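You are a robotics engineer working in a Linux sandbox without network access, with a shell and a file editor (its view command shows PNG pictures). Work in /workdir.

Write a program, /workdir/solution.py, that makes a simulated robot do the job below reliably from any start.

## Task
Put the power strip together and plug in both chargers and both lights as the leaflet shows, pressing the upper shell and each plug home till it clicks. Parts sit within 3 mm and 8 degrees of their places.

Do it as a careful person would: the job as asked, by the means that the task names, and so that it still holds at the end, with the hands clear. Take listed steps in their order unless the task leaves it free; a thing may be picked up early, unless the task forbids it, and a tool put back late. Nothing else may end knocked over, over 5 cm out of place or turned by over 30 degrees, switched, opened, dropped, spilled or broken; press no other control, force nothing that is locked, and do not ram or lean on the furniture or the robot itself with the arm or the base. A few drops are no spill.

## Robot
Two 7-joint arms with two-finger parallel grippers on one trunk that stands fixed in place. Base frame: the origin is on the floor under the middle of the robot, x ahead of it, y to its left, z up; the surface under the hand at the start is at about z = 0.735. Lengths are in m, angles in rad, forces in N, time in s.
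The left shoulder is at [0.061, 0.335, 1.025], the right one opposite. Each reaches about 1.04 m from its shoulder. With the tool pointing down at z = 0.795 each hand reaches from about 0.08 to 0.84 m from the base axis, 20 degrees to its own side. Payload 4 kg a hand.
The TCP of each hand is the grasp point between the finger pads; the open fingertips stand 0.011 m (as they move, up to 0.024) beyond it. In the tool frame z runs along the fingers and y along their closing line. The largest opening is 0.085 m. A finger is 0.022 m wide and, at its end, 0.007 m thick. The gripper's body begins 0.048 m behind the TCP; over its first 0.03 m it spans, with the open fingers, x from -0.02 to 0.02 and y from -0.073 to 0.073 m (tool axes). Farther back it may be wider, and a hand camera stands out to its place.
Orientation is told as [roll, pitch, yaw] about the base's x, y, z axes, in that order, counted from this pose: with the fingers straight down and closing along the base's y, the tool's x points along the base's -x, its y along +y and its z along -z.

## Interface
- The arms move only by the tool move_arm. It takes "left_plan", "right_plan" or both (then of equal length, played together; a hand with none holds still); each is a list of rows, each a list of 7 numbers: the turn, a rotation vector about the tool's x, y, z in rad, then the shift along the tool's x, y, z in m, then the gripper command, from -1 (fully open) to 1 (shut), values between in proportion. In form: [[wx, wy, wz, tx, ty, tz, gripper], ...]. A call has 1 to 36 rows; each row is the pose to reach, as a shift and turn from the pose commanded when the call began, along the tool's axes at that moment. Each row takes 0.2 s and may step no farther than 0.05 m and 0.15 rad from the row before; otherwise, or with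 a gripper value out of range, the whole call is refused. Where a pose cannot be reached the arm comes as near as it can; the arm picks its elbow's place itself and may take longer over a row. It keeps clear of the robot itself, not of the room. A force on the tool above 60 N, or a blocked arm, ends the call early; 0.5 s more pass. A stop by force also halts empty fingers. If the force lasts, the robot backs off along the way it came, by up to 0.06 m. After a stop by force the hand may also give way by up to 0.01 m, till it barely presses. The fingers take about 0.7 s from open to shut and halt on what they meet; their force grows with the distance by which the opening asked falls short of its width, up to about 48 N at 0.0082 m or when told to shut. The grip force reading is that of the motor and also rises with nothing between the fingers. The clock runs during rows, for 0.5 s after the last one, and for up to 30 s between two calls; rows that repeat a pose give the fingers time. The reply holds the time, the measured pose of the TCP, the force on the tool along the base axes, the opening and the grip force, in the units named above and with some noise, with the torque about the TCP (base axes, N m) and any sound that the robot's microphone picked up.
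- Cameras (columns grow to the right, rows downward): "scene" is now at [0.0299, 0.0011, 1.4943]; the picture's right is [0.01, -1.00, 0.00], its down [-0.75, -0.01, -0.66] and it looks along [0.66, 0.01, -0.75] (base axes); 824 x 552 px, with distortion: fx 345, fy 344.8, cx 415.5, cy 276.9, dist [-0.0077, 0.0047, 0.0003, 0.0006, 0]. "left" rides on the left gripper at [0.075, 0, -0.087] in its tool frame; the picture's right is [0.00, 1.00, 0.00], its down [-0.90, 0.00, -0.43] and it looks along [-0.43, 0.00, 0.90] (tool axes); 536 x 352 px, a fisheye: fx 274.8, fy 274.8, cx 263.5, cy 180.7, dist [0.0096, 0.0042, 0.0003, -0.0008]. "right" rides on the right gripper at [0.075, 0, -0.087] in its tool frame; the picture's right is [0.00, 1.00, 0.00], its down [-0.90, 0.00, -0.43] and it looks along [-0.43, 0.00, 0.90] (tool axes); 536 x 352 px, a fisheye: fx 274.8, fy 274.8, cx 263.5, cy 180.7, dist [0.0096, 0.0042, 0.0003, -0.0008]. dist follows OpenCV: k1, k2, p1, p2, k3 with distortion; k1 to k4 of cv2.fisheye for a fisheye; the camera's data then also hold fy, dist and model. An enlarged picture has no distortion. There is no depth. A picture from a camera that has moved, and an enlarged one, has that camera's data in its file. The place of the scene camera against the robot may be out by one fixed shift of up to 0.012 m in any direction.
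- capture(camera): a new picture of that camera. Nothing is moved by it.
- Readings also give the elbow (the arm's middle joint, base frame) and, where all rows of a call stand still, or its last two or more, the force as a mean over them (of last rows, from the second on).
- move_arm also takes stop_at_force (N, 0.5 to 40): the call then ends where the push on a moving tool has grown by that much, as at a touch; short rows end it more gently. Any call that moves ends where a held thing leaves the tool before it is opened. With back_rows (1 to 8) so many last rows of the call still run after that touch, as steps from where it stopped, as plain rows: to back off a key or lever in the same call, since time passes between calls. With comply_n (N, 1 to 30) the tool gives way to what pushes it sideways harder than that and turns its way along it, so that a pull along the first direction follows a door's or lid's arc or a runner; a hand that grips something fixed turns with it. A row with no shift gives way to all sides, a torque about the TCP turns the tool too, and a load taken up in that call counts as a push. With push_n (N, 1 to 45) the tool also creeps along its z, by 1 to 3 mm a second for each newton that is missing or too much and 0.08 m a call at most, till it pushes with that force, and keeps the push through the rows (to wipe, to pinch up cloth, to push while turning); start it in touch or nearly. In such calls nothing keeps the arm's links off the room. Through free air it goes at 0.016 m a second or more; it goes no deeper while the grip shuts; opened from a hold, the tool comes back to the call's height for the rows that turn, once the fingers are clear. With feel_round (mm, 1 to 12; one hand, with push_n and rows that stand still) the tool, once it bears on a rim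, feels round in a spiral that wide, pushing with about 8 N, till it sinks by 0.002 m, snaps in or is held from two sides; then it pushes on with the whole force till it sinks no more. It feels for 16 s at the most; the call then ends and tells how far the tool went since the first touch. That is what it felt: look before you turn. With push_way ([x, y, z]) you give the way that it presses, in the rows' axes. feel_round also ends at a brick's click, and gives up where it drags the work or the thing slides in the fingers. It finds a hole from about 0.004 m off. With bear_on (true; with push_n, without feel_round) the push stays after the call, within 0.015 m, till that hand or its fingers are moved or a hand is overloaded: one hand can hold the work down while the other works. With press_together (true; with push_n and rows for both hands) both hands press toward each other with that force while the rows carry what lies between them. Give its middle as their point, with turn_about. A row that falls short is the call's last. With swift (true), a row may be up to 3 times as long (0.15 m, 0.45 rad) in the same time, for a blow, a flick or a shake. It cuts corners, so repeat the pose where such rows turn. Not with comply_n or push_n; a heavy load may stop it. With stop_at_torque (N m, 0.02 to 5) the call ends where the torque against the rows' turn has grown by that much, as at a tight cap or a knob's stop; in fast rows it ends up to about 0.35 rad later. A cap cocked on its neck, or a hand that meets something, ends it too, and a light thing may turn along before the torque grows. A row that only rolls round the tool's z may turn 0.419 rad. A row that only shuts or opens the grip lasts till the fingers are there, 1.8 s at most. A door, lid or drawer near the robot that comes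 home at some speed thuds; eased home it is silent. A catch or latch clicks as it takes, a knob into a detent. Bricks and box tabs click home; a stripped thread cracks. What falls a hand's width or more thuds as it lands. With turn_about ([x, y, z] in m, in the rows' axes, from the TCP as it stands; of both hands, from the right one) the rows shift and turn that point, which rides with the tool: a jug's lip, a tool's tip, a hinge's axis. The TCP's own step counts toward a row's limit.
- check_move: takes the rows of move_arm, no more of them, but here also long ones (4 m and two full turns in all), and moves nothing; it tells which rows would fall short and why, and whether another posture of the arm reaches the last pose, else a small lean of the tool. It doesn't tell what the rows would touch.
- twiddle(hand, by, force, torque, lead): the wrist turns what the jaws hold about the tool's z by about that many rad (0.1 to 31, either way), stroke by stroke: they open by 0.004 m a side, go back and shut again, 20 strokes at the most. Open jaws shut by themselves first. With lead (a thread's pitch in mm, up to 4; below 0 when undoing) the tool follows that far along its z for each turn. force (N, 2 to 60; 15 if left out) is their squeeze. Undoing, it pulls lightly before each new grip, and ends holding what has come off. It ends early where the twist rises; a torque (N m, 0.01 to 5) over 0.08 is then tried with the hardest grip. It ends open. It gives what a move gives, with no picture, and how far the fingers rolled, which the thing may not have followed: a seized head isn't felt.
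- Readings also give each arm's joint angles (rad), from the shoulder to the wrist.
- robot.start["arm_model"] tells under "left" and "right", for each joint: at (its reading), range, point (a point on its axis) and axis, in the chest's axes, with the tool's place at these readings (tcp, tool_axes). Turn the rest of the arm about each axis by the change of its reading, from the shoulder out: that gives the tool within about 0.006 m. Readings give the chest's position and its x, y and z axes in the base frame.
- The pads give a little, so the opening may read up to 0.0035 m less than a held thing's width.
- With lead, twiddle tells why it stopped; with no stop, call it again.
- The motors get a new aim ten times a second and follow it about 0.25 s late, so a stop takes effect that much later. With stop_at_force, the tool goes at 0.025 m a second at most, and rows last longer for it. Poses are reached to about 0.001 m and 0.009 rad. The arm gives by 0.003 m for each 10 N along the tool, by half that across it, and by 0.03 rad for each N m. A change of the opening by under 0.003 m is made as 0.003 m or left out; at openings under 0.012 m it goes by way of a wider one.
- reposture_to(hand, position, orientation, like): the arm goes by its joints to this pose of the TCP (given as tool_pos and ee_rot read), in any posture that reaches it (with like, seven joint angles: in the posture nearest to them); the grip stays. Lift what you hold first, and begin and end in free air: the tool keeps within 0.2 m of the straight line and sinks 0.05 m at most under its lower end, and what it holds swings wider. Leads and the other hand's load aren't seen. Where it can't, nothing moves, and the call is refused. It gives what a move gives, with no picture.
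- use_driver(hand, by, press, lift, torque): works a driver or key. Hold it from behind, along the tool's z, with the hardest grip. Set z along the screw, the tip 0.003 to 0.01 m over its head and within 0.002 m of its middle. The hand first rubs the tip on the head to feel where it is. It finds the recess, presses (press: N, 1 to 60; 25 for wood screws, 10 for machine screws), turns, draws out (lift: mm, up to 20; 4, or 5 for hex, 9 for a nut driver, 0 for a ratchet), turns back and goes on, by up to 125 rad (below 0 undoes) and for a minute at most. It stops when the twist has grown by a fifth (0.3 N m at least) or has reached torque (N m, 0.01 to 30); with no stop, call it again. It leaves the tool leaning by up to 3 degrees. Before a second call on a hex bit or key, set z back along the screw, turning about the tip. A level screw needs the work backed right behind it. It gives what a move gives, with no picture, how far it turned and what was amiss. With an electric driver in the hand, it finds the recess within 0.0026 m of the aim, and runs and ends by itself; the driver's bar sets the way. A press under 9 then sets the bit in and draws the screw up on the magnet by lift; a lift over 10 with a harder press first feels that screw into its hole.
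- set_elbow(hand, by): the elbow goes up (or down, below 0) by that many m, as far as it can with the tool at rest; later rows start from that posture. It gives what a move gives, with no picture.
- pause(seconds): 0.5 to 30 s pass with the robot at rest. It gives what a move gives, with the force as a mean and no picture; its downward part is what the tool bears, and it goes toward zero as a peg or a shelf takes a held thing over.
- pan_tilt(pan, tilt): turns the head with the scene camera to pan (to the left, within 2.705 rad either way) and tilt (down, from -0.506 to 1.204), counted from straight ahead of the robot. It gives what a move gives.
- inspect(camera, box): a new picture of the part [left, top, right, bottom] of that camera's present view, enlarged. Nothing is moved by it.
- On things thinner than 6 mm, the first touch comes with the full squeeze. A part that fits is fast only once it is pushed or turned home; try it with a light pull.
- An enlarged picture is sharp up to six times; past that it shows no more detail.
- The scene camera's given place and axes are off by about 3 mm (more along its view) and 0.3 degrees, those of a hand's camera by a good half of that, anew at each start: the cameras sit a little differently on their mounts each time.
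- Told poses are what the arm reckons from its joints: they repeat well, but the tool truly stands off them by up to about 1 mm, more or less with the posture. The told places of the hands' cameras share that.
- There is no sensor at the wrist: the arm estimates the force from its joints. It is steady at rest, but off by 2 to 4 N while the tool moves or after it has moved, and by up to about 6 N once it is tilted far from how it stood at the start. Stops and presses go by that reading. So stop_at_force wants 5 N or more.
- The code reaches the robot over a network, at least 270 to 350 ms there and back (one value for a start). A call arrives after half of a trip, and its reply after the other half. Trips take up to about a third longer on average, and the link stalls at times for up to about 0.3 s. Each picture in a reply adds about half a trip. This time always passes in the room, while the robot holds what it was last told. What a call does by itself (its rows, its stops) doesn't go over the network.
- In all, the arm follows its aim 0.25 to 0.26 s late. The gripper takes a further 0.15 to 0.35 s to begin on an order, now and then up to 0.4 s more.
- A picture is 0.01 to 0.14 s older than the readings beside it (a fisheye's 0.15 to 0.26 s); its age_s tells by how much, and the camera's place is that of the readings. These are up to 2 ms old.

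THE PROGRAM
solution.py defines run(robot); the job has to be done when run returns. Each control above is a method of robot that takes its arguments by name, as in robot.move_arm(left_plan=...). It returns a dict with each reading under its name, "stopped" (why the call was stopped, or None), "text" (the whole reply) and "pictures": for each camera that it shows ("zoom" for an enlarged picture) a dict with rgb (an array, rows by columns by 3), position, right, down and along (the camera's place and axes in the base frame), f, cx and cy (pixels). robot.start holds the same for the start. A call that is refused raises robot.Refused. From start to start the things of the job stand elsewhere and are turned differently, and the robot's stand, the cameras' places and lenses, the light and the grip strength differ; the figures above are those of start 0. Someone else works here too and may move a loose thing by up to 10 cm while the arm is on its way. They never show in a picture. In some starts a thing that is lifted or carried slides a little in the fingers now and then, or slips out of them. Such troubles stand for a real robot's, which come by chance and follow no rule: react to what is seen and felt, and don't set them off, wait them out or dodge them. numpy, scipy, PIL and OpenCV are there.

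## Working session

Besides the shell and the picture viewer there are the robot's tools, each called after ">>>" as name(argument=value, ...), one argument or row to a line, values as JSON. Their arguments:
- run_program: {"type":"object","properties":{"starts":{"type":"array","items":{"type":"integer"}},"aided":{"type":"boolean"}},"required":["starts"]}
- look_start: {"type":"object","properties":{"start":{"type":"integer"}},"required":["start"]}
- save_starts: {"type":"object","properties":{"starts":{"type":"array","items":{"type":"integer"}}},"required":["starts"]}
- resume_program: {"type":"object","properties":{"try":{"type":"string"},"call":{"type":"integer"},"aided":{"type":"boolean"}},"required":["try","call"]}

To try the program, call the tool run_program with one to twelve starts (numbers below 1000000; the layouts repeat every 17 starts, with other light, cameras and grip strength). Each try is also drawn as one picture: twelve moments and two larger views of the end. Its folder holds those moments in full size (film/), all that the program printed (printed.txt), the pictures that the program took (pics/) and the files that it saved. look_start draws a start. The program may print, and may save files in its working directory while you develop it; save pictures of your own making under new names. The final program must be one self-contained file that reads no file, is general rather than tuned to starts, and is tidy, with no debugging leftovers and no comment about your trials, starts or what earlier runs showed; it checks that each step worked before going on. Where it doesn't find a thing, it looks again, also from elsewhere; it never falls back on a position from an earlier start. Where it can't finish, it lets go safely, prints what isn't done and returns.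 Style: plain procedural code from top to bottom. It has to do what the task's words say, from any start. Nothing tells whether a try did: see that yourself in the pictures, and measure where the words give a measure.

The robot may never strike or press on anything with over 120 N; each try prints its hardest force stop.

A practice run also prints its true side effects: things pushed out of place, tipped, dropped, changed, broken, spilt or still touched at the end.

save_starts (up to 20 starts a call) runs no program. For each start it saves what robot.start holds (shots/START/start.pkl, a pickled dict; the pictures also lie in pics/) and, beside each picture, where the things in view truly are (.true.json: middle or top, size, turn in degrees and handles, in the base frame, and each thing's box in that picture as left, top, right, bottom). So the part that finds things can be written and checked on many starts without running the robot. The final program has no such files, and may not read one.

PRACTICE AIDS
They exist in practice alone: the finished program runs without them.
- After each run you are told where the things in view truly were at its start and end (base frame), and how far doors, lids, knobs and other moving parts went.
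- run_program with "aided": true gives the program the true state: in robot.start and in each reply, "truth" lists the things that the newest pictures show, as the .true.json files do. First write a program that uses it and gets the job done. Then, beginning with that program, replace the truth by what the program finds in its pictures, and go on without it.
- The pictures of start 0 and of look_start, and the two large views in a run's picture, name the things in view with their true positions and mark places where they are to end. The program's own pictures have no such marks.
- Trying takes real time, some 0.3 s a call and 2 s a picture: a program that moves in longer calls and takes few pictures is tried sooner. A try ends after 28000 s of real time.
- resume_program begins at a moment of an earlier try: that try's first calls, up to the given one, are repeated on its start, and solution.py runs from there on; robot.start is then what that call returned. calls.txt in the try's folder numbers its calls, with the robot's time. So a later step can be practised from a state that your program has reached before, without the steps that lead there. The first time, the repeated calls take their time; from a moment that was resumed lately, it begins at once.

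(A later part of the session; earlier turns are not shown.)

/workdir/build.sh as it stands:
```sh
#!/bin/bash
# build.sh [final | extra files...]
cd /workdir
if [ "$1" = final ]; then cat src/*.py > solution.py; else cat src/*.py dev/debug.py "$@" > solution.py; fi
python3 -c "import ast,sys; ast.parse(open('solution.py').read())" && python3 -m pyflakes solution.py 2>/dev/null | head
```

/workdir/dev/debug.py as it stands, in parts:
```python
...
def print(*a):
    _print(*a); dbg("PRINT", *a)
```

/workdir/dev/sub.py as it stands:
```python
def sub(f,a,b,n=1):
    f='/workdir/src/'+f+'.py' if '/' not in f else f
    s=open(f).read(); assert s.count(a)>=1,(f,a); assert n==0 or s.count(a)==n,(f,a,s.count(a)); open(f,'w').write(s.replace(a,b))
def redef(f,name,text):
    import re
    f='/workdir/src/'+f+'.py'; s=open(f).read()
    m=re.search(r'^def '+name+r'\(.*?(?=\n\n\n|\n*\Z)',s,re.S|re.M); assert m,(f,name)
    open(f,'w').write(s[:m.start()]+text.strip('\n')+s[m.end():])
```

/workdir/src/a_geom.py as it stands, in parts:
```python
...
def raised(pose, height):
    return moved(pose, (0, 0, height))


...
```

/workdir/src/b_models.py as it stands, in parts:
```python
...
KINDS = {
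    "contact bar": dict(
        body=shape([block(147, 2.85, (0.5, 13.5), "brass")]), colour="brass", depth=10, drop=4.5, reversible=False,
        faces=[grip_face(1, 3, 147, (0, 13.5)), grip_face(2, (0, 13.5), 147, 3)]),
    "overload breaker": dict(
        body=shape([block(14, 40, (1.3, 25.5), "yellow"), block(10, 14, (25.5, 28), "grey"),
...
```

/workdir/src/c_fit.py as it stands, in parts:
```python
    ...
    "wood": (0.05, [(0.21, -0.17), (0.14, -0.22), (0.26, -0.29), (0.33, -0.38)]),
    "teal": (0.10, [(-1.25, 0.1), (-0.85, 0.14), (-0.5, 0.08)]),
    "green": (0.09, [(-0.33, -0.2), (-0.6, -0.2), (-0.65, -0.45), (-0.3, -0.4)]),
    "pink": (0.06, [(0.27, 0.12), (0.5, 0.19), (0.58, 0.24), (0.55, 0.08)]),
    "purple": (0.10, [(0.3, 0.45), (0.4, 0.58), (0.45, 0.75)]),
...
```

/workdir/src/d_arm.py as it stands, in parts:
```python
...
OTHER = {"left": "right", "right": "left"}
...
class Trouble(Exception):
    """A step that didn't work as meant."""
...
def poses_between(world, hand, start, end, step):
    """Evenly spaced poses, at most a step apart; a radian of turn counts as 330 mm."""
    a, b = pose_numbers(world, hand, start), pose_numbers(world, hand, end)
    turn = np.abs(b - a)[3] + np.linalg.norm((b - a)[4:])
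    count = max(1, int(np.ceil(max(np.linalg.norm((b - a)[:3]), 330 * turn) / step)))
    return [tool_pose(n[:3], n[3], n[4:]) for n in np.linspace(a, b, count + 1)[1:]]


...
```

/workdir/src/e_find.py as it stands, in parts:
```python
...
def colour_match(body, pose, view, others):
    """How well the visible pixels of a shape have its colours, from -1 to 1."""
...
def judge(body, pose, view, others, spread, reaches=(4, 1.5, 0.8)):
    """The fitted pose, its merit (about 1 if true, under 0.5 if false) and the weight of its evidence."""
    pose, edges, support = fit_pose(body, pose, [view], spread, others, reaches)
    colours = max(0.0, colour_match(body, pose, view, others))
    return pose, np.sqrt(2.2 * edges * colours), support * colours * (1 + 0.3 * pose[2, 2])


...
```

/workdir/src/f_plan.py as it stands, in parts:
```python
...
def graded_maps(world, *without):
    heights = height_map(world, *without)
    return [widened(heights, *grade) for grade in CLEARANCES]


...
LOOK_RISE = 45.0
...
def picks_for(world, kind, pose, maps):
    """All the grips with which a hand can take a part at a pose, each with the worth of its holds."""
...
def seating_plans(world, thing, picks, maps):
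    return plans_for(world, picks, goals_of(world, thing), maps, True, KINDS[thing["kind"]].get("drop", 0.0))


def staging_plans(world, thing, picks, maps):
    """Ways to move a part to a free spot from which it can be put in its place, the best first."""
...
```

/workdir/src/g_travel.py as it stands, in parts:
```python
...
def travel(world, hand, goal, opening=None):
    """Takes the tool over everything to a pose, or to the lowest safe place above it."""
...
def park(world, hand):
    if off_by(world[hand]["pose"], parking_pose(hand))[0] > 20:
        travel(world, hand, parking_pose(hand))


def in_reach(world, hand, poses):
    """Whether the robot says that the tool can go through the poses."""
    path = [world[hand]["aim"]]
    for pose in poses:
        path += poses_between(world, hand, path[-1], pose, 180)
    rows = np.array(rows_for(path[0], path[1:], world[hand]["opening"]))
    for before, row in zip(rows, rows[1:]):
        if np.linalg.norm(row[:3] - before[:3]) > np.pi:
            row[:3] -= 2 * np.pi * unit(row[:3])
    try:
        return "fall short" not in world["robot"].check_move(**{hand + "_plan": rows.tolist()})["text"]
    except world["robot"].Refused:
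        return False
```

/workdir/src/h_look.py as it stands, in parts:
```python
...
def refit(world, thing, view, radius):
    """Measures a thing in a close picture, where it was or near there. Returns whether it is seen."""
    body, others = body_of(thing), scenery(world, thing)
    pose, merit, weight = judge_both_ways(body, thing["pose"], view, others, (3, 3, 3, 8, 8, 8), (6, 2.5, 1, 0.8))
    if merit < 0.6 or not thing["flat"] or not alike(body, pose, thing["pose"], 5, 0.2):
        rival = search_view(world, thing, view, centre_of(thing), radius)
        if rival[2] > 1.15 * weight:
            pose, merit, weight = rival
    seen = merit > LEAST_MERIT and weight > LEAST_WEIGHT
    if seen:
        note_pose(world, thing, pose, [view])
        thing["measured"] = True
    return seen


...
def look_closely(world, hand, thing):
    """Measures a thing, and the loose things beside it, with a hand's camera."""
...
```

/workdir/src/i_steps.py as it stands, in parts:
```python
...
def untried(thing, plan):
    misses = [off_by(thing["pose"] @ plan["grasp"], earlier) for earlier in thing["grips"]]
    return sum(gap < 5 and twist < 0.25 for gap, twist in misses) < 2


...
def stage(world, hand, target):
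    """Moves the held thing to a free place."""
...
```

```bash
cd /workdir && cat src/i_steps.py dev/debug.py dev/replay.py dev/ov.py dev/lg.sh dev/sub.py
```

```text
# ---------------------------------------------------------------------------
# Taking a part and putting it in.
# ---------------------------------------------------------------------------

SQUEEZE = 9.0
SEAT_SLACK = 3.5
GIVE = 0.4
PUSH_STEP = 13.0
GENTLE_PUSH = 12.0
HARDEST_PUSH = 52.0
NUDGES = ((0, 0), (0, 0), (1.2, 0), (-1.2, 0), (0, 1.2), (0, -1.2))


def choose_plan(world, thing, aside):
    """The best plan that the robot can reach and that hasn't failed yet; with aside, only to move the thing away."""
    maps = graded_maps(world, thing)
    picks = picks_for(world, thing["kind"], thing["pose"], maps)
    plans = [] if aside else [plan for plan in seating_plans(world, thing, picks, maps) if untried(thing, plan)]
    if not plans or (plans[0]["worth"] < -3.5 and thing["stagings"] < 2 and KINDS[thing["kind"]]["reversible"]):
        plans = [plan for plan in staging_plans(world, thing, picks, maps) if untried(thing, plan)][:6] + plans
    for plan in plans[:16]:
        start, end = thing["pose"] @ plan["grasp"], plan["target"] @ plan["grasp"]
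        park(world, OTHER[plan["hand"]])
        if in_reach(world, plan["hand"], [raised(start, LOOK_RISE), start, raised(end, 60), end]):
            return plan
    return None


def untried(thing, plan):
    misses = [off_by(thing["pose"] @ plan["grasp"], earlier) for earlier in thing["grips"]]
    return sum(gap < 5 and twist < 0.25 for gap, twist in misses) < 2


def approach(world, thing, aside=False):
    """Brings a hand over a thing, with a plan that still suits what the hand's camera shows there."""
    for _ in range(5):
        plan, planned = choose_plan(world, thing, aside), thing["pose"]
        if plan is None:
            return None
        travel(world, plan["hand"], raised(planned @ plan["grasp"], LOOK_RISE), plan["opening"])
        look_closely(world, plan["hand"], thing)
        grip = thing["pose"] @ plan["grasp"]
        clear = clearance_grades(graded_maps(world, thing), grip[:3, :3], grip[None, :3, 3], plan["width"],
                                 (plan["opening"] - plan["width"]) / 2)[0]
        if clear and alike(body_of(thing), planned, thing["pose"], 8, 0.15):
            return plan
    raise Trouble(f"the {thing['kind']} keeps showing in a different place")


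def grip(world, thing, plan):
    hand, arm, pose = plan["hand"], world[plan["hand"]], thing["pose"] @ plan["grasp"]
    thing["grips"].append(pose)
    go(world, hand, raised(pose, 0.7 * LOOK_RISE), step=15.0)
    if lower(world, hand, pose) > 2.5:
        raise Trouble(f"the fingers met something on the way to the {thing['kind']}")
    follow(world, hand, [arm["aim"]], max(0.0, plan["width"] - SQUEEZE), touching=True)
    if not -min(3.6, plan["width"] / 2) < arm["width"] - plan["width"] < 2:
        follow(world, hand, [arm["aim"]], plan["opening"], touching=True)
        raise Trouble(f"the fingers didn't close squarely on the {thing['kind']}")
    grasp = inv(thing["pose"]) @ arm["pose"]
    grasp[:3, 3] += grasp[:3, 1] * ((plan["grasp"] - grasp)[:3, 3] @ grasp[:3, 1])
    arm.update(load=thing, grasp=grasp, held_width=arm["width"], origin=thing["pose"])
    thing.update(clicks=world["clicks"], measured=False)
    for other in neighbours(world, thing, 5):
        other["measured"] = False


def let_go(world, hand):
    arm = world[hand]
    arm["load"]["pose"] = arm["load"]["last"] = arm["pose"] @ inv(arm["grasp"])
    arm["load"] = None
    follow(world, hand, [arm["aim"]], arm["width"] + 1 + 2 * release_spread(arm["width"]), touching=True)
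    go(world, hand, raised(arm["aim"], LOOK_RISE + max(0.0, arm["pose"][2, 3] - arm["aim"][2, 3])), step=12.0, settle=1)


def clicked(world, thing):
    """Whether a click has been heard since the thing was last gripped."""
    return world["clicks"] > thing.get("clicks", np.inf)


def press_home(world, hand, home, entered, resting_force):
    """Pushes straight down, harder and harder, till a click is heard.

    The push stays gentle as long as the tool stands more than the height "entered" above its home.
    """
    arm, clicks, start = world[hand], world["clicks"], world[hand]["aim"]
    for _ in range(12):
        force, gap = arm["force"] - resting_force, arm["pose"][2, 3] - home[2, 3]
        wanting = (HARDEST_PUSH if gap < entered else GENTLE_PUSH) - force[2]
        if world["clicks"] > clicks or wanting < 3 or gap < -4:
            break
        step = GIVE * (force * (0.6, 0.6, 0) - min(PUSH_STEP, wanting) * EZ)
        if move(world, hand, moved(arm["aim"], step), step=1.5, settle=1, touching=True):
            break
    move(world, hand, raised(start, arm["pose"][2, 3] - start[2, 3]), step=4.0, touching=True)


def press_on_top(world, thing, goal):
    """Presses a thing that stands in its seat home with the fingertips."""
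    kind = KINDS[thing["kind"]]
    opening = kind.get("straddle", 0.0)
    point = apply(goal, (0, 0, kind["body"]["skin"][:, 2].max() + fingertip(opening)))
    homes = {hand: tool_pose(point, turn_of(world["strip"])[2] + np.pi * (hand == "left")) for hand in HANDS}
    hand = min(HANDS, key=lambda hand: strain(world, hand, homes[hand][:3, :3], point[None])[0])
    travel(world, hand, raised(homes[hand], 30), opening)
    thing["clicks"], resting_force = world["clicks"], world[hand]["force"]
    lower(world, hand, raised(homes[hand], -3), step=3.5)
    if not clicked(world, thing):
        press_home(world, hand, homes[hand], kind["clicks"] + 1, resting_force)
    go(world, hand, raised(homes[hand], LOOK_RISE), step=12.0)
    thing["measured"] = False
    if not clicked(world, thing):
        raise Trouble(f"the {thing['kind']} doesn't click")


def set_down(world, hand, target):
    """Lowers the held thing straight down till it rests, at about the target's height, and lets go."""
    arm = world[hand]
    lower(world, hand, raised(arm["aim"], (target @ arm["grasp"] - arm["aim"])[2, 3] - 10), step=3.0)
    let_go(world, hand)


def stage(world, hand, target):
    """Moves the held thing to a free place."""
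    arm, thing = world[hand], world[hand]["load"]
    travel(world, hand, raised(target @ arm["grasp"], 20))
    look_at_load(world, hand)
    go_over(world, hand, target @ arm["grasp"])
    set_down(world, hand, target)
    thing.update(flat=True, stagings=thing["stagings"] + 1)


def set_in(world, hand, goal):
    """Puts the held thing into its seat and presses it home if it is to click. Returns whether it is surely in."""
    arm, thing = world[hand], world[hand]["load"]
    kind = KINDS[thing["kind"]]
    drop, aside = kind.get("drop", 0.0), kind.get("aside", 0.0) * world["strip"][:3, 1]
    entered = kind.get("clicks", drop + SEAT_SLACK)
    for nudge in NUDGES:
        travel(world, hand, moved(goal @ arm["grasp"], aside + (kind["depth"] + 20) * EZ))
        look_at_load(world, hand)
        seen_goal = arm_error(world, hand) @ goal
        home = seen_goal @ frame((*nudge, 0)) @ arm["grasp"]
        go_over(world, hand, home)
        resting_force = arm["force"]
        if lower(world, hand, raised(home, kind["depth"] + 4)) < 2:
            lower(world, hand, raised(home, drop or -3), step=2.0)
            if "clicks" in kind and not clicked(world, thing):
                press_home(world, hand, home, entered, resting_force)
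        if arm["pose"][2, 3] - home[2, 3] < entered:
            let_go(world, hand)
            thing["flat"] = False
            return clicked(world, thing) if "clicks" in kind else seated(world, hand, thing, seen_goal)
    raise Trouble(f"the {thing['kind']} doesn't go into its seat")


def clear_away(world, thing):
    """Moves a neighbour that keeps the fingers from a thing."""
    for other in neighbours(world, thing, 30):
        make_sure_of(world, other)
        plan = approach(world, other, aside=True)
        if plan:
            grip(world, other, plan)
            return stage(world, plan["hand"], plan["target"])
    raise Trouble(f"there is no way to grip the {thing['kind']}")


def seat_under(world, thing):
    """The goal at which a thing already stands, if there is one; it may be yet to press home."""
    for goal in goals_of(world, thing):
        shift = (thing["pose"] - goal)[:3, 3]
        if (np.hypot(*shift[:2]) < 2.5 and -4 < shift[2] < KINDS[thing["kind"]].get("clicks", SEAT_SLACK)
                and off_by(thing["pose"], goal)[1] < 0.1):
            return goal
    return None


def advance(world, thing):
    """Takes the next step with a thing: frees it, moves it nearer or puts it in. Returns its goal once it is in."""
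    if thing["pose"] is None:
        find_again(world, thing)
    make_sure_of(world, thing)
    goal = seat_under(world, thing)
    if goal is not None:
        if "clicks" in KINDS[thing["kind"]] and not clicked(world, thing):
            press_on_top(world, thing, goal)
        return goal
    plan = approach(world, thing)
    if plan is None:
        clear_away(world, thing)
        return None
    grip(world, thing, plan)
    if not plan["seated"]:
        stage(world, plan["hand"], plan["target"])
        return None
    return plan["target"] if set_in(world, plan["hand"], plan["target"]) else None


def clear_hands(world):
    """Puts back what is still held, or puts it down where the hand is, and parks both arms."""
    for hand in HANDS:
        arm = world[hand]
        if arm["load"] and arm["width"] < arm["held_width"] - min(4, arm["held_width"] / 2):
            lose_load(arm)
        if arm["load"]:
            with contextlib.suppress(Trouble):
                travel(world, hand, raised(arm["origin"] @ arm["grasp"], 20))
        if arm["load"]:
            arm["load"]["flat"] = False
            set_down(world, hand, arm["origin"])
    for hand in HANDS:
        try:
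            park(world, hand)
        except Trouble:
            unwind(world, hand)


# ---------------------------------------------------------------------------
# The job.
# ---------------------------------------------------------------------------

MOST_TRIES = 12
CHECKED_AFTER = ("charging module", "socket insert", "stick lamp")


def left_to_do(world):
    return [thing for thing in world["things"] if not thing["done"]]


def run(robot):
    world = new_world(robot)
    assemble(world)


def assemble(world):
    robot = world["robot"]
    troubled = False
    while left_to_do(world) and left_to_do(world)[0]["tries"] < MOST_TRIES:
        thing = left_to_do(world)[0]
        thing["tries"] += 1
        try:
            if troubled:
                clear_hands(world)
            troubled = False
            if not world["ready"]:
                get_bearings(world)
            goal = advance(world, thing)
            if goal is not None:
                thing.update(pose=goal, last=goal, done=True)
                if thing["kind"] in CHECKED_AFTER and all(rest["kind"] != thing["kind"] for rest in left_to_do(world)):
                    survey(world, scene_views(world))
        except (Trouble, robot.Refused) as trouble:
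            print("Trouble:", trouble)
            troubled = True
    try:
        clear_hands(world)
    except (Trouble, robot.Refused) as trouble:
        print("The hands aren't clear:", trouble)
    undone = ", ".join(thing["kind"] for thing in left_to_do(world))
    print(f"Not done: {undone}." if undone else "The power strip is together and all four plugs have clicked home.")

# ---- development only ----
import pickle as _pickle, time as _time, traceback as _tb
np.set_printoptions(precision=2, suppress=True, linewidth=200)
_LOG = []
_W = []
_print = print
def dbg(*a):
    with open("log.txt", "a") as f: _print(*a, file=f)
_follow, _enlarge = follow, enlarge
def follow(world, hand, poses, opening=None, touching=False, **options):
    rb = world["robot"]
    r = _follow(world, hand, poses, opening, touching, **options)
    a = world[hand]; L = rb.last
    extra = " | ".join(l for l in L["text"].splitlines() if not re.match("clock|left|right|chest|head|truth|stopped", l))[:200]
    dbg("  #%d t%.0f %s" % (rb.n, L["clock"], hand[0]), a["pose"][:3, 3].round(1), "e", (a["pose"][:3, 3] - poses[-1][:3, 3]).round(1), (1000 * turn_of(a["pose"] @ inv(poses[-1]))).round().astype(int), "F", a["force"].round().astype(int), "w%.1f %.0fN" % (a["width"], L[hand + "_gripper_force"]), *options.values(), "STOP " + r[11:90].replace("the force on the tool changed by as much as was asked", "touch") if r else "", extra)
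    return r
def _state(world):
    return _pickle.loads(_pickle.dumps({k: v for k, v in world.items() if k != "robot"}))
def _flush(): _pickle.dump(_LOG, open("log.pkl", "wb"))
def enlarge(world, camera, points, margin=0.0):
    v = _enlarge(world, camera, points, margin)
    L = world["robot"].last_any
    _LOG.append(dict(n=world["robot"].n, camera=camera, told=v["told"], tool=world[camera]["pose"].copy(), width=world[camera].get("width"), err=world[camera]["mount_error"], truth=L.get("truth"), cast=world[camera]["cast"], state=_state(world), fits=[], tag=_tb.extract_stack()[-2].name))
    _flush()
    dbg("  #%d pic %d %s f %.0f" % (world["robot"].n, len(_LOG) - 1, camera, v["f"]), _LOG[-1]["tag"])
    return v
class _Spy:
    def __init__(self, robot):
        self.r = robot; self.start = robot.start; self.Refused = robot.Refused; self.n = 0; self.last = self.last_any = robot.start
    def __getattr__(self, name):
        def call(**k):
            try: r = getattr(self.r, name)(**k)
            except self.Refused as e:
                dbg("  REFUSED", name, e); raise
            finally: self.n += 1
            self.last_any = r
            if "clock" in r: self.last = r
            if name == "check_move" and "fall short" in r["text"]: dbg("  check:", r["text"][:160])
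            if name == "reposture_to": dbg("  repost", k["hand"], r[k["hand"] + "_joint angles"], r["stopped"])
            return r
        return call
_new_world = new_world
def new_world(robot):
    w = _new_world(_Spy(robot)); _W.append(w); return w
def _name(body):
    return next((k for k, v in KINDS.items() if v["body"] is body), None) or next((k for k, v in globals().items() if v is body), "?")
_fit_pose = fit_pose
def fit_pose(body, pose, views, spread, others=(), reaches=(4, 1.5, 0.8), axes=np.eye(4)):
    r = _fit_pose(body, pose, views, spread, others, reaches, axes)
    st = [f.name for f in _tb.extract_stack()]
    if "search_view" not in st and "survey" not in st and _LOG:
        d = axes[:3, :3].T @ (apply(r[0], body["middle"]) - apply(pose, body["middle"]))
        dbg("     fit", st[-2], _name(body), "d", d.round(1), "deg", np.degrees(axes[:3, :3].T @ turn_of(r[0] @ inv(pose))).round(1), "sc %.2f sup %.0f" % r[1:])
        _LOG[-1]["fits"].append((st[-2], _name(body), pose, r[0])); _flush()
    return r
def _wrap(name, before=None, after=None):
    f = globals()[name]
    def g(*a, **k):
        t = _time.process_time()
        if before: before(*a, **k)
        r = f(*a, **k)
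        if after: after(r, _time.process_time() - t, *a, **k)
        return r
    globals()[name] = g
_NAMES = {'contact bar': 'brass contact bar', 'green charger': 'green travel charger', 'pink charger': 'pink travel charger', 'night light': 'orange night light', 'stick lamp': 'purple stick lamp'}
def _vs_truth(thing):
    tr = _LOG[-1]["truth"] if _LOG else None
    if thing["pose"] is None: return "NONE"
    c = centre_of(thing); s = "%s tilt %.0f" % (c.round(1), np.degrees(np.arccos(np.clip(thing["pose"][2, 2], -1, 1))))
    cand = [x for x in tr or [] if x["name"] == _NAMES.get(thing["kind"], thing["kind"])]
    if not cand: return s
    b = min(cand, key=lambda x: np.linalg.norm(1000 * np.array(x["centre"]) - c))
    return s + " /%s err %s" % (b["tilt"], (c - 1000 * np.array(b["centre"])).round(1))
def _show(w, p, pose):
    def one(T):
        n = pose_numbers(w, p['hand'], T); return f"yaw {np.degrees(n[3]):.0f} lean {np.degrees(np.linalg.norm(n[4:])):.0f}{'H' if T[2,0]>0.05 else 'L' if T[2,0]<-0.05 else ''} r{wrist_turn(w,p['hand'],T)[1]:.0f}"
    return f"{p['hand'][0]} {'' if p['seated'] else 'STAGE '}worth {p['worth']:.1f} w{p['width']:.0f}/{p['opening']:.0f} tip {apply(p['grasp'],(0,0,fingertip(p['width']))).round()} pick {one(pose@p['grasp'])} place {one(p['target']@p['grasp'])}"
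_wrap("advance", before=lambda w, t: (dbg("== %s (call %d)" % (t["kind"], w["robot"].n)), _pickle.dump(_state(w), open("state%d.pkl" % w["robot"].n, "wb"))))
_wrap("choose_plan", after=lambda r, dt, w, t, *a: dbg("  PLAN", t["kind"], r and _show(w, r, t["pose"]), "%.1fs" % dt))
_wrap("seated", after=lambda r, dt, *a: dbg("  SEATED", r))
_wrap("refit", after=lambda r, dt, w, t, *a: dbg("  LOOK", t["kind"], r, _vs_truth(t), "flat" if t.get("flat") else "", "%.1fs" % dt))
_wrap("look_at_load", after=lambda r, dt, w, h, *a: dbg("  LOAD", _vs_truth(w[h]["load"]) if w[h]["load"] else None, r))
_old = {}
_wrap("survey", before=lambda w, v: _old.update({id(t): t["pose"] for t in w["things"]}), after=lambda r, dt, w, v: [dbg("  SURVEY", t["kind"], _vs_truth(t), "flat" if t.get("flat") else "") for t in w["things"] if t["pose"] is None or t["pose"] is not _old[id(t)]] + [dbg("  SURVEYED %.1fs" % dt)])
_wrap("search_view", after=lambda r, dt, w, t, *a: t["done"] and dbg("  DOUBT", t["kind"], "%.2f %.0f" % r[1:]))
_wrap("correct_camera", after=lambda r, dt, *a: dbg("  CAMERA", r[0][:3, 3], np.degrees(turn_of(r[0])), "strip", r[1][:3, 3], np.degrees(turn_of(r[1]))[2].round(2), "sc %.2f" % r[2]))
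def print(*a):
    _print(*a); dbg("PRINT", *a)
# replay.py TAG run:start[:pic,pic]... : runs the looking function again on logged pictures
exec(open('/workdir/dev/dv.py').read())
import time,copy
NAMES={'contact bar':'brass contact bar','green charger':'green travel charger','pink charger':'pink travel charger','night light':'orange night light','stick lamp':'purple stick lamp'}
def view_of(e):
    v=LV(e)
    if e['camera']!='scene': v['hand']=[(hand_cover(e['width']),e['tool'])]
    return v
def vs_truth(t,e):
    if t['pose'] is None: return 'NONE'
    c=centre_of(t); tilt=np.degrees(np.arccos(np.clip(t['pose'][2,2],-1,1)))
    cand=[x for x in e['truth'] or [] if x['name']==NAMES.get(t['kind'],t['kind'])]
    if not cand: return f"{c.round(1)} tilt {tilt:.0f}"
    b=min(cand,key=lambda x:np.linalg.norm(1000*np.array(x['centre'])-c))
    return f"err {(c-1000*np.array(b['centre'])).round(1)} tilt {tilt:.0f}/{b['tilt']}"
FITS=[]
_fp=fit_pose
def fit_pose(body,pose,views,spread,others=(),reaches=(4,1.5,.8),axes=np.eye(4),**k):
    r=_fp(body,pose,views,spread,others,reaches,axes,**k)
    d=axes[:3,:3].T@(apply(r[0],body['middle'])-apply(pose,body['middle']))
    FITS.append(f"d{d.round(1)} r{np.degrees(axes[:3,:3].T@turn_of(r[0]@inv(pose))).round().astype(int)} {r[1]:.2f}/{r[2]:.0f}")
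    return r
def entries(args,tag):
    for a in args:
        p=a.split(':'); L=LOG(int(p[0]),p[1])
        for i,e in enumerate(L):
            if e['tag']==tag and (len(p)<3 or str(i) in p[2].split(',')): yield f"{p[0]}:{p[1]}:{i}",e
def squeeze(s): return re.sub(r'\[ ','[',re.sub(' +',' ',s))
if __name__=='__main__':
    tag=sys.argv[1]; ims=[]
    for name,e in entries(sys.argv[2:],tag):
        w=copy.deepcopy(e['state']); v=view_of(e); enlarge=lambda *a,**k: v; FITS.clear(); h=e['camera']; t0=time.time()
        try:
            if tag=='look_at_load':
                t=w[h]['load']; look_at_load(w,h); print(squeeze(f"{name} {t['kind']} {vs_truth(t,e)} | "+' | '.join(FITS)))
            if tag=='look_closely':
                who,kind,p0,_=e['fits'][0]
                t=min([t for t in w['things'] if t['kind']==kind and t['pose'] is not None],key=lambda t:off_by(t['pose'],p0)[0])
                look_closely(w,h,t); print(squeeze(f"{name} {t['kind']} {vs_truth(t,e)} {t['flat']} {len(FITS)} fits {time.time()-t0:.1f}s"))
            ims.append(draw(v,[(body_of(t),t['pose'])],cv2.imread(e['path']),covers_in(v,[])))
        except Trouble as x: print(name,'TROUBLE',x,FITS[:3]); ims.append(cv2.imread(e['path']))
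    if len(ims)<=12: mont(ims,min(3,len(ims)),scale=0.9)
# ov.py run start cols scale pic... : overlays of the fits recorded for pictures
exec(open('/workdir/dev/dv.py').read())
def body_named(n): return KINDS[n]['body'] if n in KINDS else globals()[n]
def overlay(e,raw=False):
    v=LV(e); 
    if e['camera']!='scene': v['hand']=[(hand_cover(e['width']),e['tool'])]
    last={}
    for who,name,p0,p in e['fits']: last[name]=p
    im=cv2.imread(e['path'])
    if not raw: im=draw(v,[(body_named(n),p) for n,p in last.items()],im,covers_in(v,[]))
    cv2.putText(im,f"#{e['n']} {e['tag']}",(4,16),0,0.5,(255,255,255),1)
    return im
if __name__=='__main__':
    L=LOG(int(sys.argv[1]),sys.argv[2])
    mont([overlay(L[int(a.rstrip('r'))],a.endswith('r')) for a in sys.argv[5:]],int(sys.argv[3]),scale=float(sys.argv[4]))
#!/bin/bash
# lg.sh <run folder prefix> [from pattern]: compact log
f=$(ls -d /workdir/runs/$1* | head -1)/log.txt
if [ -n "$2" ]; then sed -n "/$2/,\$p" $f; else cat $f; fi | grep -v "fit note_pose" | sed -e 's/  */ /g' -e 's/\[ /[/g' -e 's/\. / /g' -e 's/\.\]/]/g' -e 's/ \]/]/g'
def sub(f,a,b,n=1):
    f='/workdir/src/'+f+'.py' if '/' not in f else f
    s=open(f).read(); assert s.count(a)>=1,(f,a); assert n==0 or s.count(a)==n,(f,a,s.count(a)); open(f,'w').write(s.replace(a,b))
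def redef(f,name,text):
    import re
    f='/workdir/src/'+f+'.py'; s=open(f).read()
    m=re.search(r'^def '+name+r'\(.*?(?=\n\n\n|\n*\Z)',s,re.S|re.M); assert m,(f,name)
    open(f,'w').write(s[:m.start()]+text.strip('\n')+s[m.end():])
```

```bash
cd /workdir && cat > /tmp/e.py <<'EOF'
exec(open('/workdir/dev/sub.py').read())
sub('c_fit','[(-1.25, 0.1), (-0.85, 0.14), (-0.5, 0.08)]','[(-1.25, 0.1), (-0.85, 0.14), (-0.5, 0.08), (-0.33, 0.04)]')
sub('c_fit','[(-0.33, -0.2), (-0.6, -0.2), (-0.65, -0.45), (-0.3, -0.4)]','[(-0.2, -0.15), (-0.33, -0.2), (-0.6, -0.2), (-0.65, -0.45), (-0.3, -0.4)]')
sub('c_fit','[(0.27, 0.12), (0.5, 0.19), (0.58, 0.24), (0.55, 0.08)]','[(0.19, 0.08), (0.27, 0.12), (0.5, 0.19), (0.58, 0.24), (0.55, 0.08)]')
sub('e_find','colours = max(0.0, colour_match(body, pose, view, others))','colours = max(0.0, 0.2 + 0.8 * colour_match(body, pose, view, others))')
sub('h_look','''        thing["measured"] = True
    return seen''','''        thing.update(measured=True, missed=[])
    return seen''')
EOF
python3 /tmp/e.py && ./build.sh && python3 dev/replay.py look_closely 14:6:48,52,59; cat dev/t_find.py; cat dev/dv.py | head -40
```

```text
14:6:48 green charger err [0. -0.6 0. ] tilt 90/90 True 4 fits 0.1s
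14:6:52 green charger err [0.1 -0.6 -0. ] tilt 90/90 True 4 fits 0.1s
14:6:59 green charger err [-0.9 -0.7 0.1] tilt 90/90 True 4 fits 0.1s
exec(open('/workdir/dev/dv.py').read())
import time
NAMES={'contact bar':'brass contact bar','green charger':'green travel charger','pink charger':'pink travel charger','night light':'orange night light','stick lamp':'purple stick lamp'}
def TR(s): return json.load(open(f'/workdir/shots/{s}/pics/000_scene.true.json'))['things']
def survey_offline(s,verbose=True):
    L=SV(s); tr=L[0]['truth']
    y0=[t['centre'][1] for t in TR(s) if t['name']=='lower shell'][0]*1000
    vs=[LV(e) for e in L]
    S0,sc=find_board(vs[0]); c=colour_cast(vs[0])
    for v in vs[:3]: v['image']/=np.float32(c)
    c=colour_cast(vs[3]); vs[3]['image']/=np.float32(c); vs[3]['hand']=[(hand_cover(85),vs[3]['tool'])]
    S=frame((610,y0,744),(0,0,-QUARTER))
    w=dict(strip=S,things=[dict(kind=k,goal=g,pose=None,done=False,missed=[]) for k,g in STEPS],leaflet=S@LEAFLET_PLACE)
    for v in vs[:3]: v['pose']=S@inv(S0)@v['pose']
    m,_,sc=correct_camera(w,vs[1:3],(3,3,5,.3,.3,.3,1e-3,1e-3,1e-3),(5,2,1))
    order=sorted(w['things'],key=lambda t:{'upper shell':1,'contact bar':2,'socket insert':3}.get(t['kind'],0))
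    out=[]
    for t in order:
        t0=time.time()
        res=[search_view(w,t,v,apply(S,(0,90,15)),520) for v in vs[1:3]]
        p,m,su=max(res,key=lambda r:r[2]); t['pose']=p; t['merit']=m
        if p is None: out.append(f"{t['kind']} NONE"); continue
        c=centre_of(t); cand=[x for x in tr if x['name']==NAMES.get(t['kind'],t['kind'])]
        b=min(cand,key=lambda x:np.linalg.norm(1000*np.array(x['centre'])-c))
        e=c-1000*np.array(b['centre']); tilt=np.degrees(np.arccos(p[2,2]))
        bad=np.linalg.norm(e)>6.9 or abs(tilt-b['tilt'])>8 or m<0.45
        if bad or verbose: out.append(f"{t['kind']} m {m:.2f} s {su:.0f} e {e.round()} tilt {tilt:.0f}/{b['tilt']}")
    correct_camera(w,vs[3:],(2,2,2,.3,.3,.3,1e-3,1e-3,1e-3),(5,2,1))
    for t in order:
        if t['pose'] is None or apply(inv(S),centre_of(t))[0]<170: continue
        p,m,su=search_view(w,t,vs[3],centre_of(t),25)
        if p is None: out.append(f"TOP {t['kind']} NONE"); continue
        c=apply(p,body_of(t)['middle']); cand=[x for x in tr if x['name']==NAMES.get(t['kind'],t['kind'])]
        b=min(cand,key=lambda x:np.linalg.norm(1000*np.array(x['centre'])-c))
        e=c-1000*np.array(b['centre']); tilt=np.degrees(np.arccos(p[2,2]))
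        if verbose or np.linalg.norm(e)>4 or abs(tilt-b['tilt'])>6 or m<0.55: out.append(f"TOP {t['kind']} m {m:.2f} s {su:.0f} e {e.round()} tilt {tilt:.0f}/{b['tilt']}")
    print(s,'cam',round(sc,2),' | '.join(out))
    return w,vs
if __name__=='__main__':
    ims=[]
    for s in map(int,sys.argv[2:]):
        w,vs=survey_offline(s,sys.argv[1]=='v')
        ims.append(draw(vs[2],[(body_of(t),t['pose']) for t in w['things'] if t['pose'] is not None])[:,200:])
    mont(ims,3)
import os
os.environ['OMP_NUM_THREADS']='1'; os.environ['OPENBLAS_NUM_THREADS']='1'
import sys,json,glob
sys.path.insert(0,'/workdir/dev')
for _f in [os.path.basename(p)[:-3] for p in sorted(glob.glob('/workdir/src/*.py'))]:
    import os
    if os.path.exists(f'/workdir/src/{_f}.py'): exec(open(f'/workdir/src/{_f}.py').read())
from pic import load
from mont import mont
np.set_printoptions(precision=2,suppress=True,linewidth=170)
def V(run,n,err=np.eye(4)):
    return make_view(load(glob.glob(f'/workdir/runs/{run:03d}_*/pics/{n:03d}_zoom.png')[0]),err)
def draw(view,items,im=None,covers=(),s=1):
    if im is None: im=cv2.resize(view['image'][:,:,::-1].astype(np.uint8),None,fx=s,fy=s,interpolation=cv2.INTER_CUBIC)
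    for body,pose in items:
        pc=inv(view['pose'])@pose
        m=outline(body,pc,view,covers,6/s)
        for u,k in zip(m['pixels'],m['kinds']):
            u=(u+0.5)*s-0.5
            cv2.circle(im,(int(round(u[0]*8)),int(round(u[1]*8))),7,[(0,255,255),(0,255,0),(0,0,255)][k],-1,cv2.LINE_AA,3)
    return im
def six(x): return frame(x[:3],np.array(x[3:6])/100)
def fit_dims(make,dims,dspread,views,place,spread,rounds=(2,1.2,0.8,0.6,0.5),verbose=True,covers=None):
    """fit dimension dict together with pose numbers"""
    from scipy.spatial import cKDTree
    names=list(dspread); n=len(spread)
    sp=np.r_[spread,[dspread[k] for k in names]]; x=np.zeros(len(sp))
    def body(x):
        d=dict(dims); d.update({k:dims[k]+x[n+i] for i,k in enumerate(names)}); return make(**d),d
    def curves(b,x,v,spc):
        m=outline(b,place(x[:n],v),v,covers(v) if covers else (),spc); return m['pixels'],m['normals'],m
    for reach in rounds:
        b,d=body(x); Q=[]
        for v in views:
            px,nm,m=curves(b,x,v,4); sc=m['scale']; off,st=edges_near(m,int(max(3,reach*sc)))
            w=st*np.exp(-0.5*(off/(0.5*reach*sc))**2); c=w.argmax(1); i=np.arange(len(c))
            ok=w[i,c]>0.02; Q.append((px[ok],nm[ok],off[i,c][ok],w[i,c][ok],sc))
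        def res(x):
            b,_=body(x); out=[]
            for v,(p0,n0,off,w,sc) in zip(views,Q):
```

```bash
cd /workdir && ls runs; dev/lg.sh 014*_8 | grep -n "slipped\|PRINT" ; ls -d runs/014*
```

```text
002_start8
003_start5
004_start8
005_start13
006_start7
007_start0
007_start1
007_start2
007_start3
007_start4
007_start5
007_start6
007_start7
007_start8
008_start10
008_start11
008_start12
008_start13
008_start14
008_start15
008_start16
008_start9
009_start0
010_start0
011_start0
012_start0
013_start0
013_start8
014_start13
014_start16
014_start2
014_start3
014_start6
014_start8
015_start2
016_start2
runs/014_start13
runs/014_start16
runs/014_start2
runs/014_start3
runs/014_start6
runs/014_start8ls: cannot access '/workdir/runs/014*_8*': No such file or directory
cat: /log.txt: No such file or directory
```

```bash
cd /workdir && nproc; (for s in "0 1 2 3" "4 5 6 7" "8 9 10 11" "12 13 14 15 16"; do python3 dev/t_find.py q $s > "/tmp/f_${s// /_}.txt" 2>&1 & done; wait; cat /tmp/f_*.txt); dev/lg.sh 014_start8 | grep -n "PRINT"
```

```text
2
0 cam 0.54 pink charger m 1.00 s 66 e [ 6. -3. -8.] tilt 75/76 | TOP pink charger m 0.98 s 67 e [ 4. -2. -7.] tilt 78/76
1 cam 0.54 TOP green charger m 0.57 s 13 e [  2. -11.  -0.] tilt 94/90
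2 cam 0.55 TOP night light m 0.77 s 28 e [4. 1. 4.] tilt 86/90
3 cam 0.53 
12 cam 0.5 
13 cam 0.52 
14 cam 0.54 pink charger m 0.93 s 52 e [ 7. -2. -7.] tilt 101/101 | TOP pink charger m 0.91 s 47 e [ 4. -0. -5.] tilt 99/101 | TOP socket insert m 0.47 s 7 e [ 9. -3.  6.] tilt 90/0
15 cam 0.55 
16 cam 0.56 TOP pink charger m 0.55 s 11 e [ 1. -1. -4.] tilt 90/90
4 cam 0.55 TOP green charger m 0.88 s 51 e [ 2. -2. -4.] tilt 79/78 | TOP pink charger m 0.80 s 34 e [ 4. -1. -5.] tilt 99/99
5 cam 0.5 
6 cam 0.54 TOP pink charger m 0.66 s 19 e [-2. -8. -4.] tilt 91/75
7 cam 0.54 socket insert m 0.92 s 204 e [ 6. -2. -5.] tilt 15/15 | TOP socket insert m 0.90 s 193 e [ 3. -2. -3.] tilt 14/15
8 cam 0.56 
9 cam 0.54 night light m 0.91 s 62 e [ 8. -2. -8.] tilt 91/90
10 cam 0.56 night light m 1.02 s 70 e [ 7. -3. -7.] tilt 99/99
11 cam 0.55 
0 cam 0.54 overload breaker m 0.44 s 19 e [ 3.  2. -0.] tilt 0/0 | pink charger m 0.95 s 60 e [ 6. -3. -8.] tilt 75/76 | TOP pink charger m 0.92 s 59 e [ 4. -2. -7.] tilt 78/76
1 cam 0.54 TOP green charger m 0.46 s 8 e [  2. -11.  -0.] tilt 94/90
2 cam 0.55 TOP night light m 0.73 s 25 e [4. 1. 4.] tilt 86/90
3 cam 0.53 
4 cam 0.55 green charger m 0.91 s 61 e [ 5. -2. -5.] tilt 78/78 | TOP green charger m 0.80 s 42 e [ 3. -2. -4.] tilt 79/78 | TOP pink charger m 0.75 s 31 e [ 5. -1. -5.] tilt 98/99
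5 cam 0.5 
6 cam 0.54 pink charger m 0.61 s 16 e [-0.  6. -4.] tilt 83/75 | TOP pink charger m 0.61 s 16 e [-2. -8. -4.] tilt 91/75
7 cam 0.54 socket insert m 0.89 s 190 e [ 6. -2. -5.] tilt 15/15 | TOP night light m 0.55 s 19 e [-1.  1.  1.] tilt 90/90 | TOP socket insert m 0.88 s 182 e [ 3. -2. -3.] tilt 14/15
8 cam 0.56 
9 cam 0.54 night light m 0.86 s 55 e [ 8. -2. -8.] tilt 91/90
10 cam 0.56 night light m 0.97 s 64 e [ 7. -3. -7.] tilt 99/99
11 cam 0.55 
12 cam 0.5 
13 cam 0.52 
14 cam 0.54 pink charger m 0.86 s 44 e [ 7. -3. -7.] tilt 100/101 | TOP pink charger m 0.86 s 43 e [ 3.  0. -4.] tilt 100/101 | TOP socket insert m 0.37 s 4 e [ 9. -3.  6.] tilt 90/0
15 cam 0.55 
16 cam 0.56 overload breaker m 0.44 s 19 e [ 3.  1. -1.] tilt 0/0 | TOP pink charger m 0.41 s 6 e [ 0. -4. -2.] tilt 87/90
0 cam 0.54 overload breaker m 0.44 s 19 e [ 3.  2. -1.] tilt 0/0 | pink charger m 0.89 s 52 e [ 6. -3. -7.] tilt 77/76 | TOP pink charger m 0.87 s 50 e [ 4. -2. -7.] tilt 80/76
1 cam 0.54 TOP green charger m 0.46 s 8 e [  2. -11.  -0.] tilt 93/90
2 cam 0.55 
3 cam 0.53 TOP socket insert m 0.67 s 81 e [-3.  0.  3.] tilt 5/15
4 cam 0.55 TOP green charger m 0.78 s 40 e [ 3. -2. -4.] tilt 81/78 | TOP pink charger m 0.69 s 24 e [ 4. -0. -6.] tilt 93/99
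5 cam 0.5 
6 cam 0.54 pink charger m 0.55 s 11 e [-2. -9. -3.] tilt 94/75 | TOP pink charger m 0.61 s 17 e [-3. -8. -3.] tilt 91/75
7 cam 0.54 socket insert m 0.87 s 178 e [ 6. -2. -5.] tilt 15/15 | TOP night light m 0.54 s 18 e [-1.  0.  1.] tilt 90/90 | TOP socket insert m 0.87 s 176 e [ 3. -2. -3.] tilt 14/15
8 cam 0.56 
9 cam 0.54 night light m 0.83 s 52 e [ 8. -2. -8.] tilt 89/90
10 cam 0.56 night light m 0.95 s 62 e [ 8. -4. -8.] tilt 98/99 | TOP night light m 0.90 s 53 e [ 3. -2. -5.] tilt 98/99
11 cam 0.55 contact bar m 0.66 s 57 e [ -1. -29.   1.] tilt 4/0
12 cam 0.5 
13 cam 0.52 contact bar m 0.58 s 43 e [ -1. -29.   1.] tilt 4/0 | contact bar m 0.59 s 45 e [ -1. -29.   1.] tilt 4/0
14 cam 0.54 pink charger m 0.74 s 28 e [17.  8. -8.] tilt 83/101 | contact bar m 0.59 s 43 e [ -2. -29.   2.] tilt 4/0 | TOP pink charger m 0.82 s 39 e [ 5. -0. -7.] tilt 97/101 | TOP socket insert m 0.52 s 8 e [ 8. -2.  6.] tilt 95/0
15 cam 0.55 
16 cam 0.56 overload breaker m 0.42 s 17 e [ 3.  1. -1.] tilt 0/0 | TOP pink charger m 0.39 s 5 e [-5.  1.  6.] tilt 90/90
50:PRINT Trouble: the contact bar slipped out of the fingers
460:PRINT The power strip is together and all four plugs have clicked home.
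```

```bash
cd /workdir && rm /tmp/f_*.txt; dev/lg.sh 014_start8 | sed -n 36,100p | cut -c1-200
```

```text
 SURVEY night light [647 -234.5 759] tilt 90 /90 err [1 1.5 -0] flat
 SURVEY stick lamp [754.3 -94.4 772.7] tilt 0 /0 err [4.3 0.6 -4.3] flat
 SURVEYED 9.3s
== contact bar (call 18)
 #19 t52 r [380.6 -479.5 1001.9] e [0.6 0.5 1.9] [-3 1 -1] F [1 0 -2] w85.1 0N 
 PLAN contact bar l worth -4.1 w3/17 tip [0 0 12] pick yaw 90 lean 35H r722 place yaw 90 lean 35H r572 0.8s
 #21 t56 l [773.8 69.9 822.2] e [-0.1 -0.3 0.6] [4 2 0] F [0 0 0] w17.3 0N 
 #22 pic 9 left f 496 look_closely
 fit judge contact bar d [1.1 -0 -0.6] deg [-0.4 0.3 -0] sc 0.75 sup 171
 fit judge contact bar d [0 0.1 -0] deg [-0.3 0 -0] sc 0.75 sup 171
 LOOK contact bar True [775 55.7 750.8] tilt 0 /0 err [0 0.7 -0.2] flat 0.1s
 #23 t58 l [775.5 69.4 808.9] e [0.5 -0.5 1] [2 2 0] F [-1 1 1] w17.3 0N 
 #24 t60 l [774.7 69.8 776.3] e [-0.3 -0.1 -0.1] [4 2 0] F [1 1 2] w17.3 0N 8.0 
 #25 t62 l [774.8 70 776.4] e [-0.2 0.1 -0] [-4 2 0] F [0 1 2] w2.9 39N 
PRINT Trouble: the contact bar slipped out of the fingers
 #27 t67 l [379.4 479.5 1000.9] e [-0.6 -0.5 0.9] [4 -1 1] F [0 0 0] w0.0 34N 
== contact bar (call 27)
 #28 pic 10 scene f 1333 scene_views
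 #29 pic 11 scene f 1283 scene_views
 SURVEY contact bar [774.3 55.5 751] tilt 0 /0 err [-0.7 1.5 -0] flat
 SURVEYED 1.1s
 PLAN contact bar l worth -4.2 w3/17 tip [0 0 12] pick yaw 90 lean 35H r723 place yaw 90 lean 35H r572 0.3s
 #31 t74 l [774 69.6 820.9] e [-0.3 -0.1 -0.7] [0 0 -2] F [-1 0 1] w16.7 0N 
 #32 pic 12 left f 496 look_closely
 fit judge contact bar d [0.9 -0.4 -0.3] deg [0.1 0.1 0] sc 0.68 sup 152
 fit judge contact bar d [-0 -0.1 0] deg [0.3 0 0] sc 0.66 sup 145
 LOOK contact bar True [775.2 55.1 750.9] tilt 0 /0 err [0.2 1.1 -0.1] flat 0.1s
 #33 t76 l [774.9 69.2 808.4] e [-0.3 -0.1 0.4] [-1 -2 0] F [0 0 0] w16.7 0N 
 #34 t78 l [774.6 70 775.6] e [-0.6 0.7 -0.9] [0 0 -1] F [0 0 0] w16.7 0N 8.0 
 #35 t79 l [774.8 69.9 776.3] e [-0.4 0.6 -0.2] [0 0 -2] F [0 0 0] w2.9 40N 
 #36 t81 l [774.5 69.5 820.1] e [-0.7 0.2 -0.8] [2 0 -1] F [0 0 -1] w2.9 39N 
 #37 t83 l [618.4 43.9 821.3] e [0 0.5 0.4] [0 2 -1] F [0 0 -1] w2.9 40N 
 #38 pic 13 left f 441 look_at_load
 fit look_at_load contact bar d [-0.1 -0.3 -0.5] deg [0 -0.2 0.1] sc 0.49 sup 83
 fit look_at_load contact bar d [-2.7 -0.3 -5.1] deg [0 0 0.1] sc 0.52 sup 92
 LOAD [618.7 29 795.4] tilt 0 /0 err [-0.3 1 -0.6] None
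 #39 pic 14 left f 314 arm_error
 fit arm_error JIG d [1.1 0.2 0.2] deg [-0 -0 -0.1] sc 0.56 sup 310
 #40 t85 l [619.7 43.6 821.1] e [0.4 -0.3 0.1] [4 4 3] F [0 0 -1] w2.9 39N 
 #41 t87 l [619 43.3 794.7] e [-0.3 -0.6 -0.3] [4 5 2] F [0 0 0] w2.9 39N 8.0 
 #42 t89 l [619.7 43.5 785.9] e [0.4 -0.4 0.4] [4 4 3] F [0 0 1] w2.9 39N 8.0 
 #43 t90 l [619.5 43.9 785.5] e [0.2 -0 -0] [-1 -1 1] F [0 -1 1] w14.0 0N 
 #44 t92 l [619.3 43.9 830.4] e [0 -0 -0.1] [-1 -3 2] F [0 0 0] w14.0 0N 
 #45 pic 15 left f 547 seated
 fit seated contact bar d [-0.1 -0.4 -0.2] deg [-0.2 -0 0.2] sc 0.77 sup 172
 SEATED True
== contact bar (call 45)
 PLAN contact bar l worth -0.8 w3/17 tip [0 0 7] pick yaw 90 lean 5H r705 place yaw 90 lean 5H r612 0.5s
 #47 t96 l [714.4 57.9 820.5] e [0.1 -0.3 0.1] [-2 3 0] F [1 -1 0] w16.7 0N 
 #48 pic 16 left f 497 look_closely
 fit judge contact bar d [0.6 -0.8 -0.2] deg [0.2 0.2 0.1] sc 0.71 sup 144
 fit judge contact bar d [-0 -0 -0.2] deg [0.2 0 0] sc 0.71 sup 144
 LOOK contact bar True [714.9 55.2 751] tilt 0 /0 err [-0.1 0.2 -0] flat 0.1s
 #49 t98 l [714.9 57.3 806.1] e [-0 -0.1 -0.8] [0 0 -1] F [1 0 0] w16.7 0N 
 #50 t100 l [715 57 775.3] e [0.1 -0.4 -0.1] [0 -2 -1] F [0 0 1] w16.7 0N 8.0 
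 #51 t101 l [714.8 57.1 775.3] e [-0.1 -0.3 -0.1] [-2 -2 -1] F [0 0 1] w2.9 39N 
 #52 t103 l [714.7 57.5 819.8] e [-0.2 0.1 -0.1] [0 0 -1] F [0 0 0] w2.9 40N 
 #53 t105 l [599.6 30.3 820.3] e [0.2 -0.2 0.4] [2 0 -1] F [1 0 1] w2.9 40N 
 #54 pic 17 left f 399 look_at_load
 fit look_at_load contact bar d [-0.2 0.1 -0.3] deg [-0 -0.4 0.1] sc 0.54 sup 94
 fit look_at_load contact bar d [-0.5 0.1 -3.3] deg [-0 -3.2 0.1] sc 0.56 sup 102
 LOAD [599.5 28.3 795.7] tilt 0 /1 err [-0.5 0.3 0.7] None
 #55 pic 18 left f 269 arm_error
 fit arm_error JIG d [1 -0.4 0.2] deg [-0 -0 -0] sc 0.57 sup 283
 #56 t107 l [600.7 30.5 819.7] e [0.1 0.1 -0.3] [0 0 1] F [0 -1 1] w2.9 40N 
```

```bash
cd /workdir && cat > /tmp/e.py <<'EOF'
exec(open('/workdir/dev/sub.py').read())
redef('i_steps','choose_plan','''
def first_feasible(world, thing, plans):
    """The first of the plans that hasn't failed twice and that the robot says it can reach."""
    for plan in [plan for plan in plans if untried(thing, plan)][:10]:
        start, end = thing["pose"] @ plan["grasp"], plan["target"] @ plan["grasp"]
        park(world, OTHER[plan["hand"]])
        if in_reach(world, plan["hand"], [raised(start, LOOK_RISE), start, raised(end, 60), end]):
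            return plan
    return None


def choose_plan(world, thing, aside):
    """A plan to put a thing in, or to move it to a better place first; with aside, only to move it."""
    maps = graded_maps(world, thing)
    picks = picks_for(world, thing["kind"], thing["pose"], maps)
    plan = None if aside else first_feasible(world, thing, seating_plans(world, thing, picks, maps))
    if plan is None or (plan["worth"] < -3.5 and thing["stagings"] < 2 and KINDS[thing["kind"]]["reversible"]):
        return first_feasible(world, thing, staging_plans(world, thing, picks, maps)) or plan
    return plan
''')
sub('i_steps','''        travel(world, plan["hand"], raised(planned @ plan["grasp"], LOOK_RISE), plan["opening"])
        look_closely(world, plan["hand"], thing)
''','''        travel(world, plan["hand"], raised(planned @ plan["grasp"], LOOK_RISE), plan["opening"])
        look_closely(world, plan["hand"], thing)
''')
sub('i_steps','''            return stage(world, plan["hand"], plan["target"])
    raise Trouble(f"there is no way to grip the {thing['kind']}")''','''            return stage(world, plan["hand"], plan["target"])
    thing.update(flat=False, measured=False, grips=[])
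    raise Trouble(f"there is no way to grip the {thing['kind']}")''')
sub('g_travel','''        path += poses_between(world, hand, path[-1], pose, 180)''','''        path += poses_between(world, hand, path[-1], pose, 200)''')
EOF
python3 /tmp/e.py && ./build.sh; for s in 3 6 8 13 16; do echo "-- $s"; dev/lg.sh 014_start$s | grep "PRINT\|DOUBT" | cut -c1-120 | head -8; dev/lg.sh 014_start$s | grep -B2 " LOAD" | grep "fit look_at_load" | awk 'NR%2==1' | sed 's/ fit look_at_load//' | awk '{print}' | python3 -c "
import sys,re
for l in sys.stdin:
    n=[float(x) for x in re.findall(r'-?\d+\.?\d*',l.split(' d ')[1])]
    if max(map(abs,n[:3]))>1.8 or max(map(abs,n[3:6]))>2.5: print('   ',l.strip())
"; done
```

```text
-- 3
PRINT The power strip is together and all four plugs have clicked home.
    night light d [0.2 0.1 1.9] deg [-0.1 -0.5 -0.1] sc 0.35 sup 27
-- 6
PRINT Trouble: the green charger isn't where it was
PRINT Trouble: the green charger isn't where it was
PRINT Trouble: the fingers didn't close squarely on the green charger
PRINT Trouble: the green charger isn't where it was
PRINT Trouble: the green charger isn't where it was
PRINT Trouble: the fingers didn't close squarely on the green charger
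PRINT Trouble: the fingers didn't close squarely on the green charger
PRINT Trouble: the fingers didn't close squarely on the green charger
    upper shell d [-0.1 -0.1 -6.9] deg [-0.2 -0.1 0.3] sc 0.69 sup 498
-- 8
PRINT Trouble: the contact bar slipped out of the fingers
 DOUBT contact bar 0.00 0
 DOUBT contact bar 0.00 0
PRINT The power strip is together and all four plugs have clicked home.
    upper shell d [0.1 -0.1 -6.1] deg [-0.4 0.1 0] sc 0.69 sup 458
-- 13
PRINT The power strip is together and all four plugs have clicked home.
-- 16
 DOUBT night light 0.67 14
 DOUBT night light 0.70 15
PRINT The power strip is together and all four plugs have clicked home.
    night light d [-0.1 0.1 1] deg [0 2.6 -0.1] sc 0.37 sup 29
    stick lamp d [-0.5 0 -1.9] deg [0.1 -1.3 -0] sc 0.31 sup 12
```

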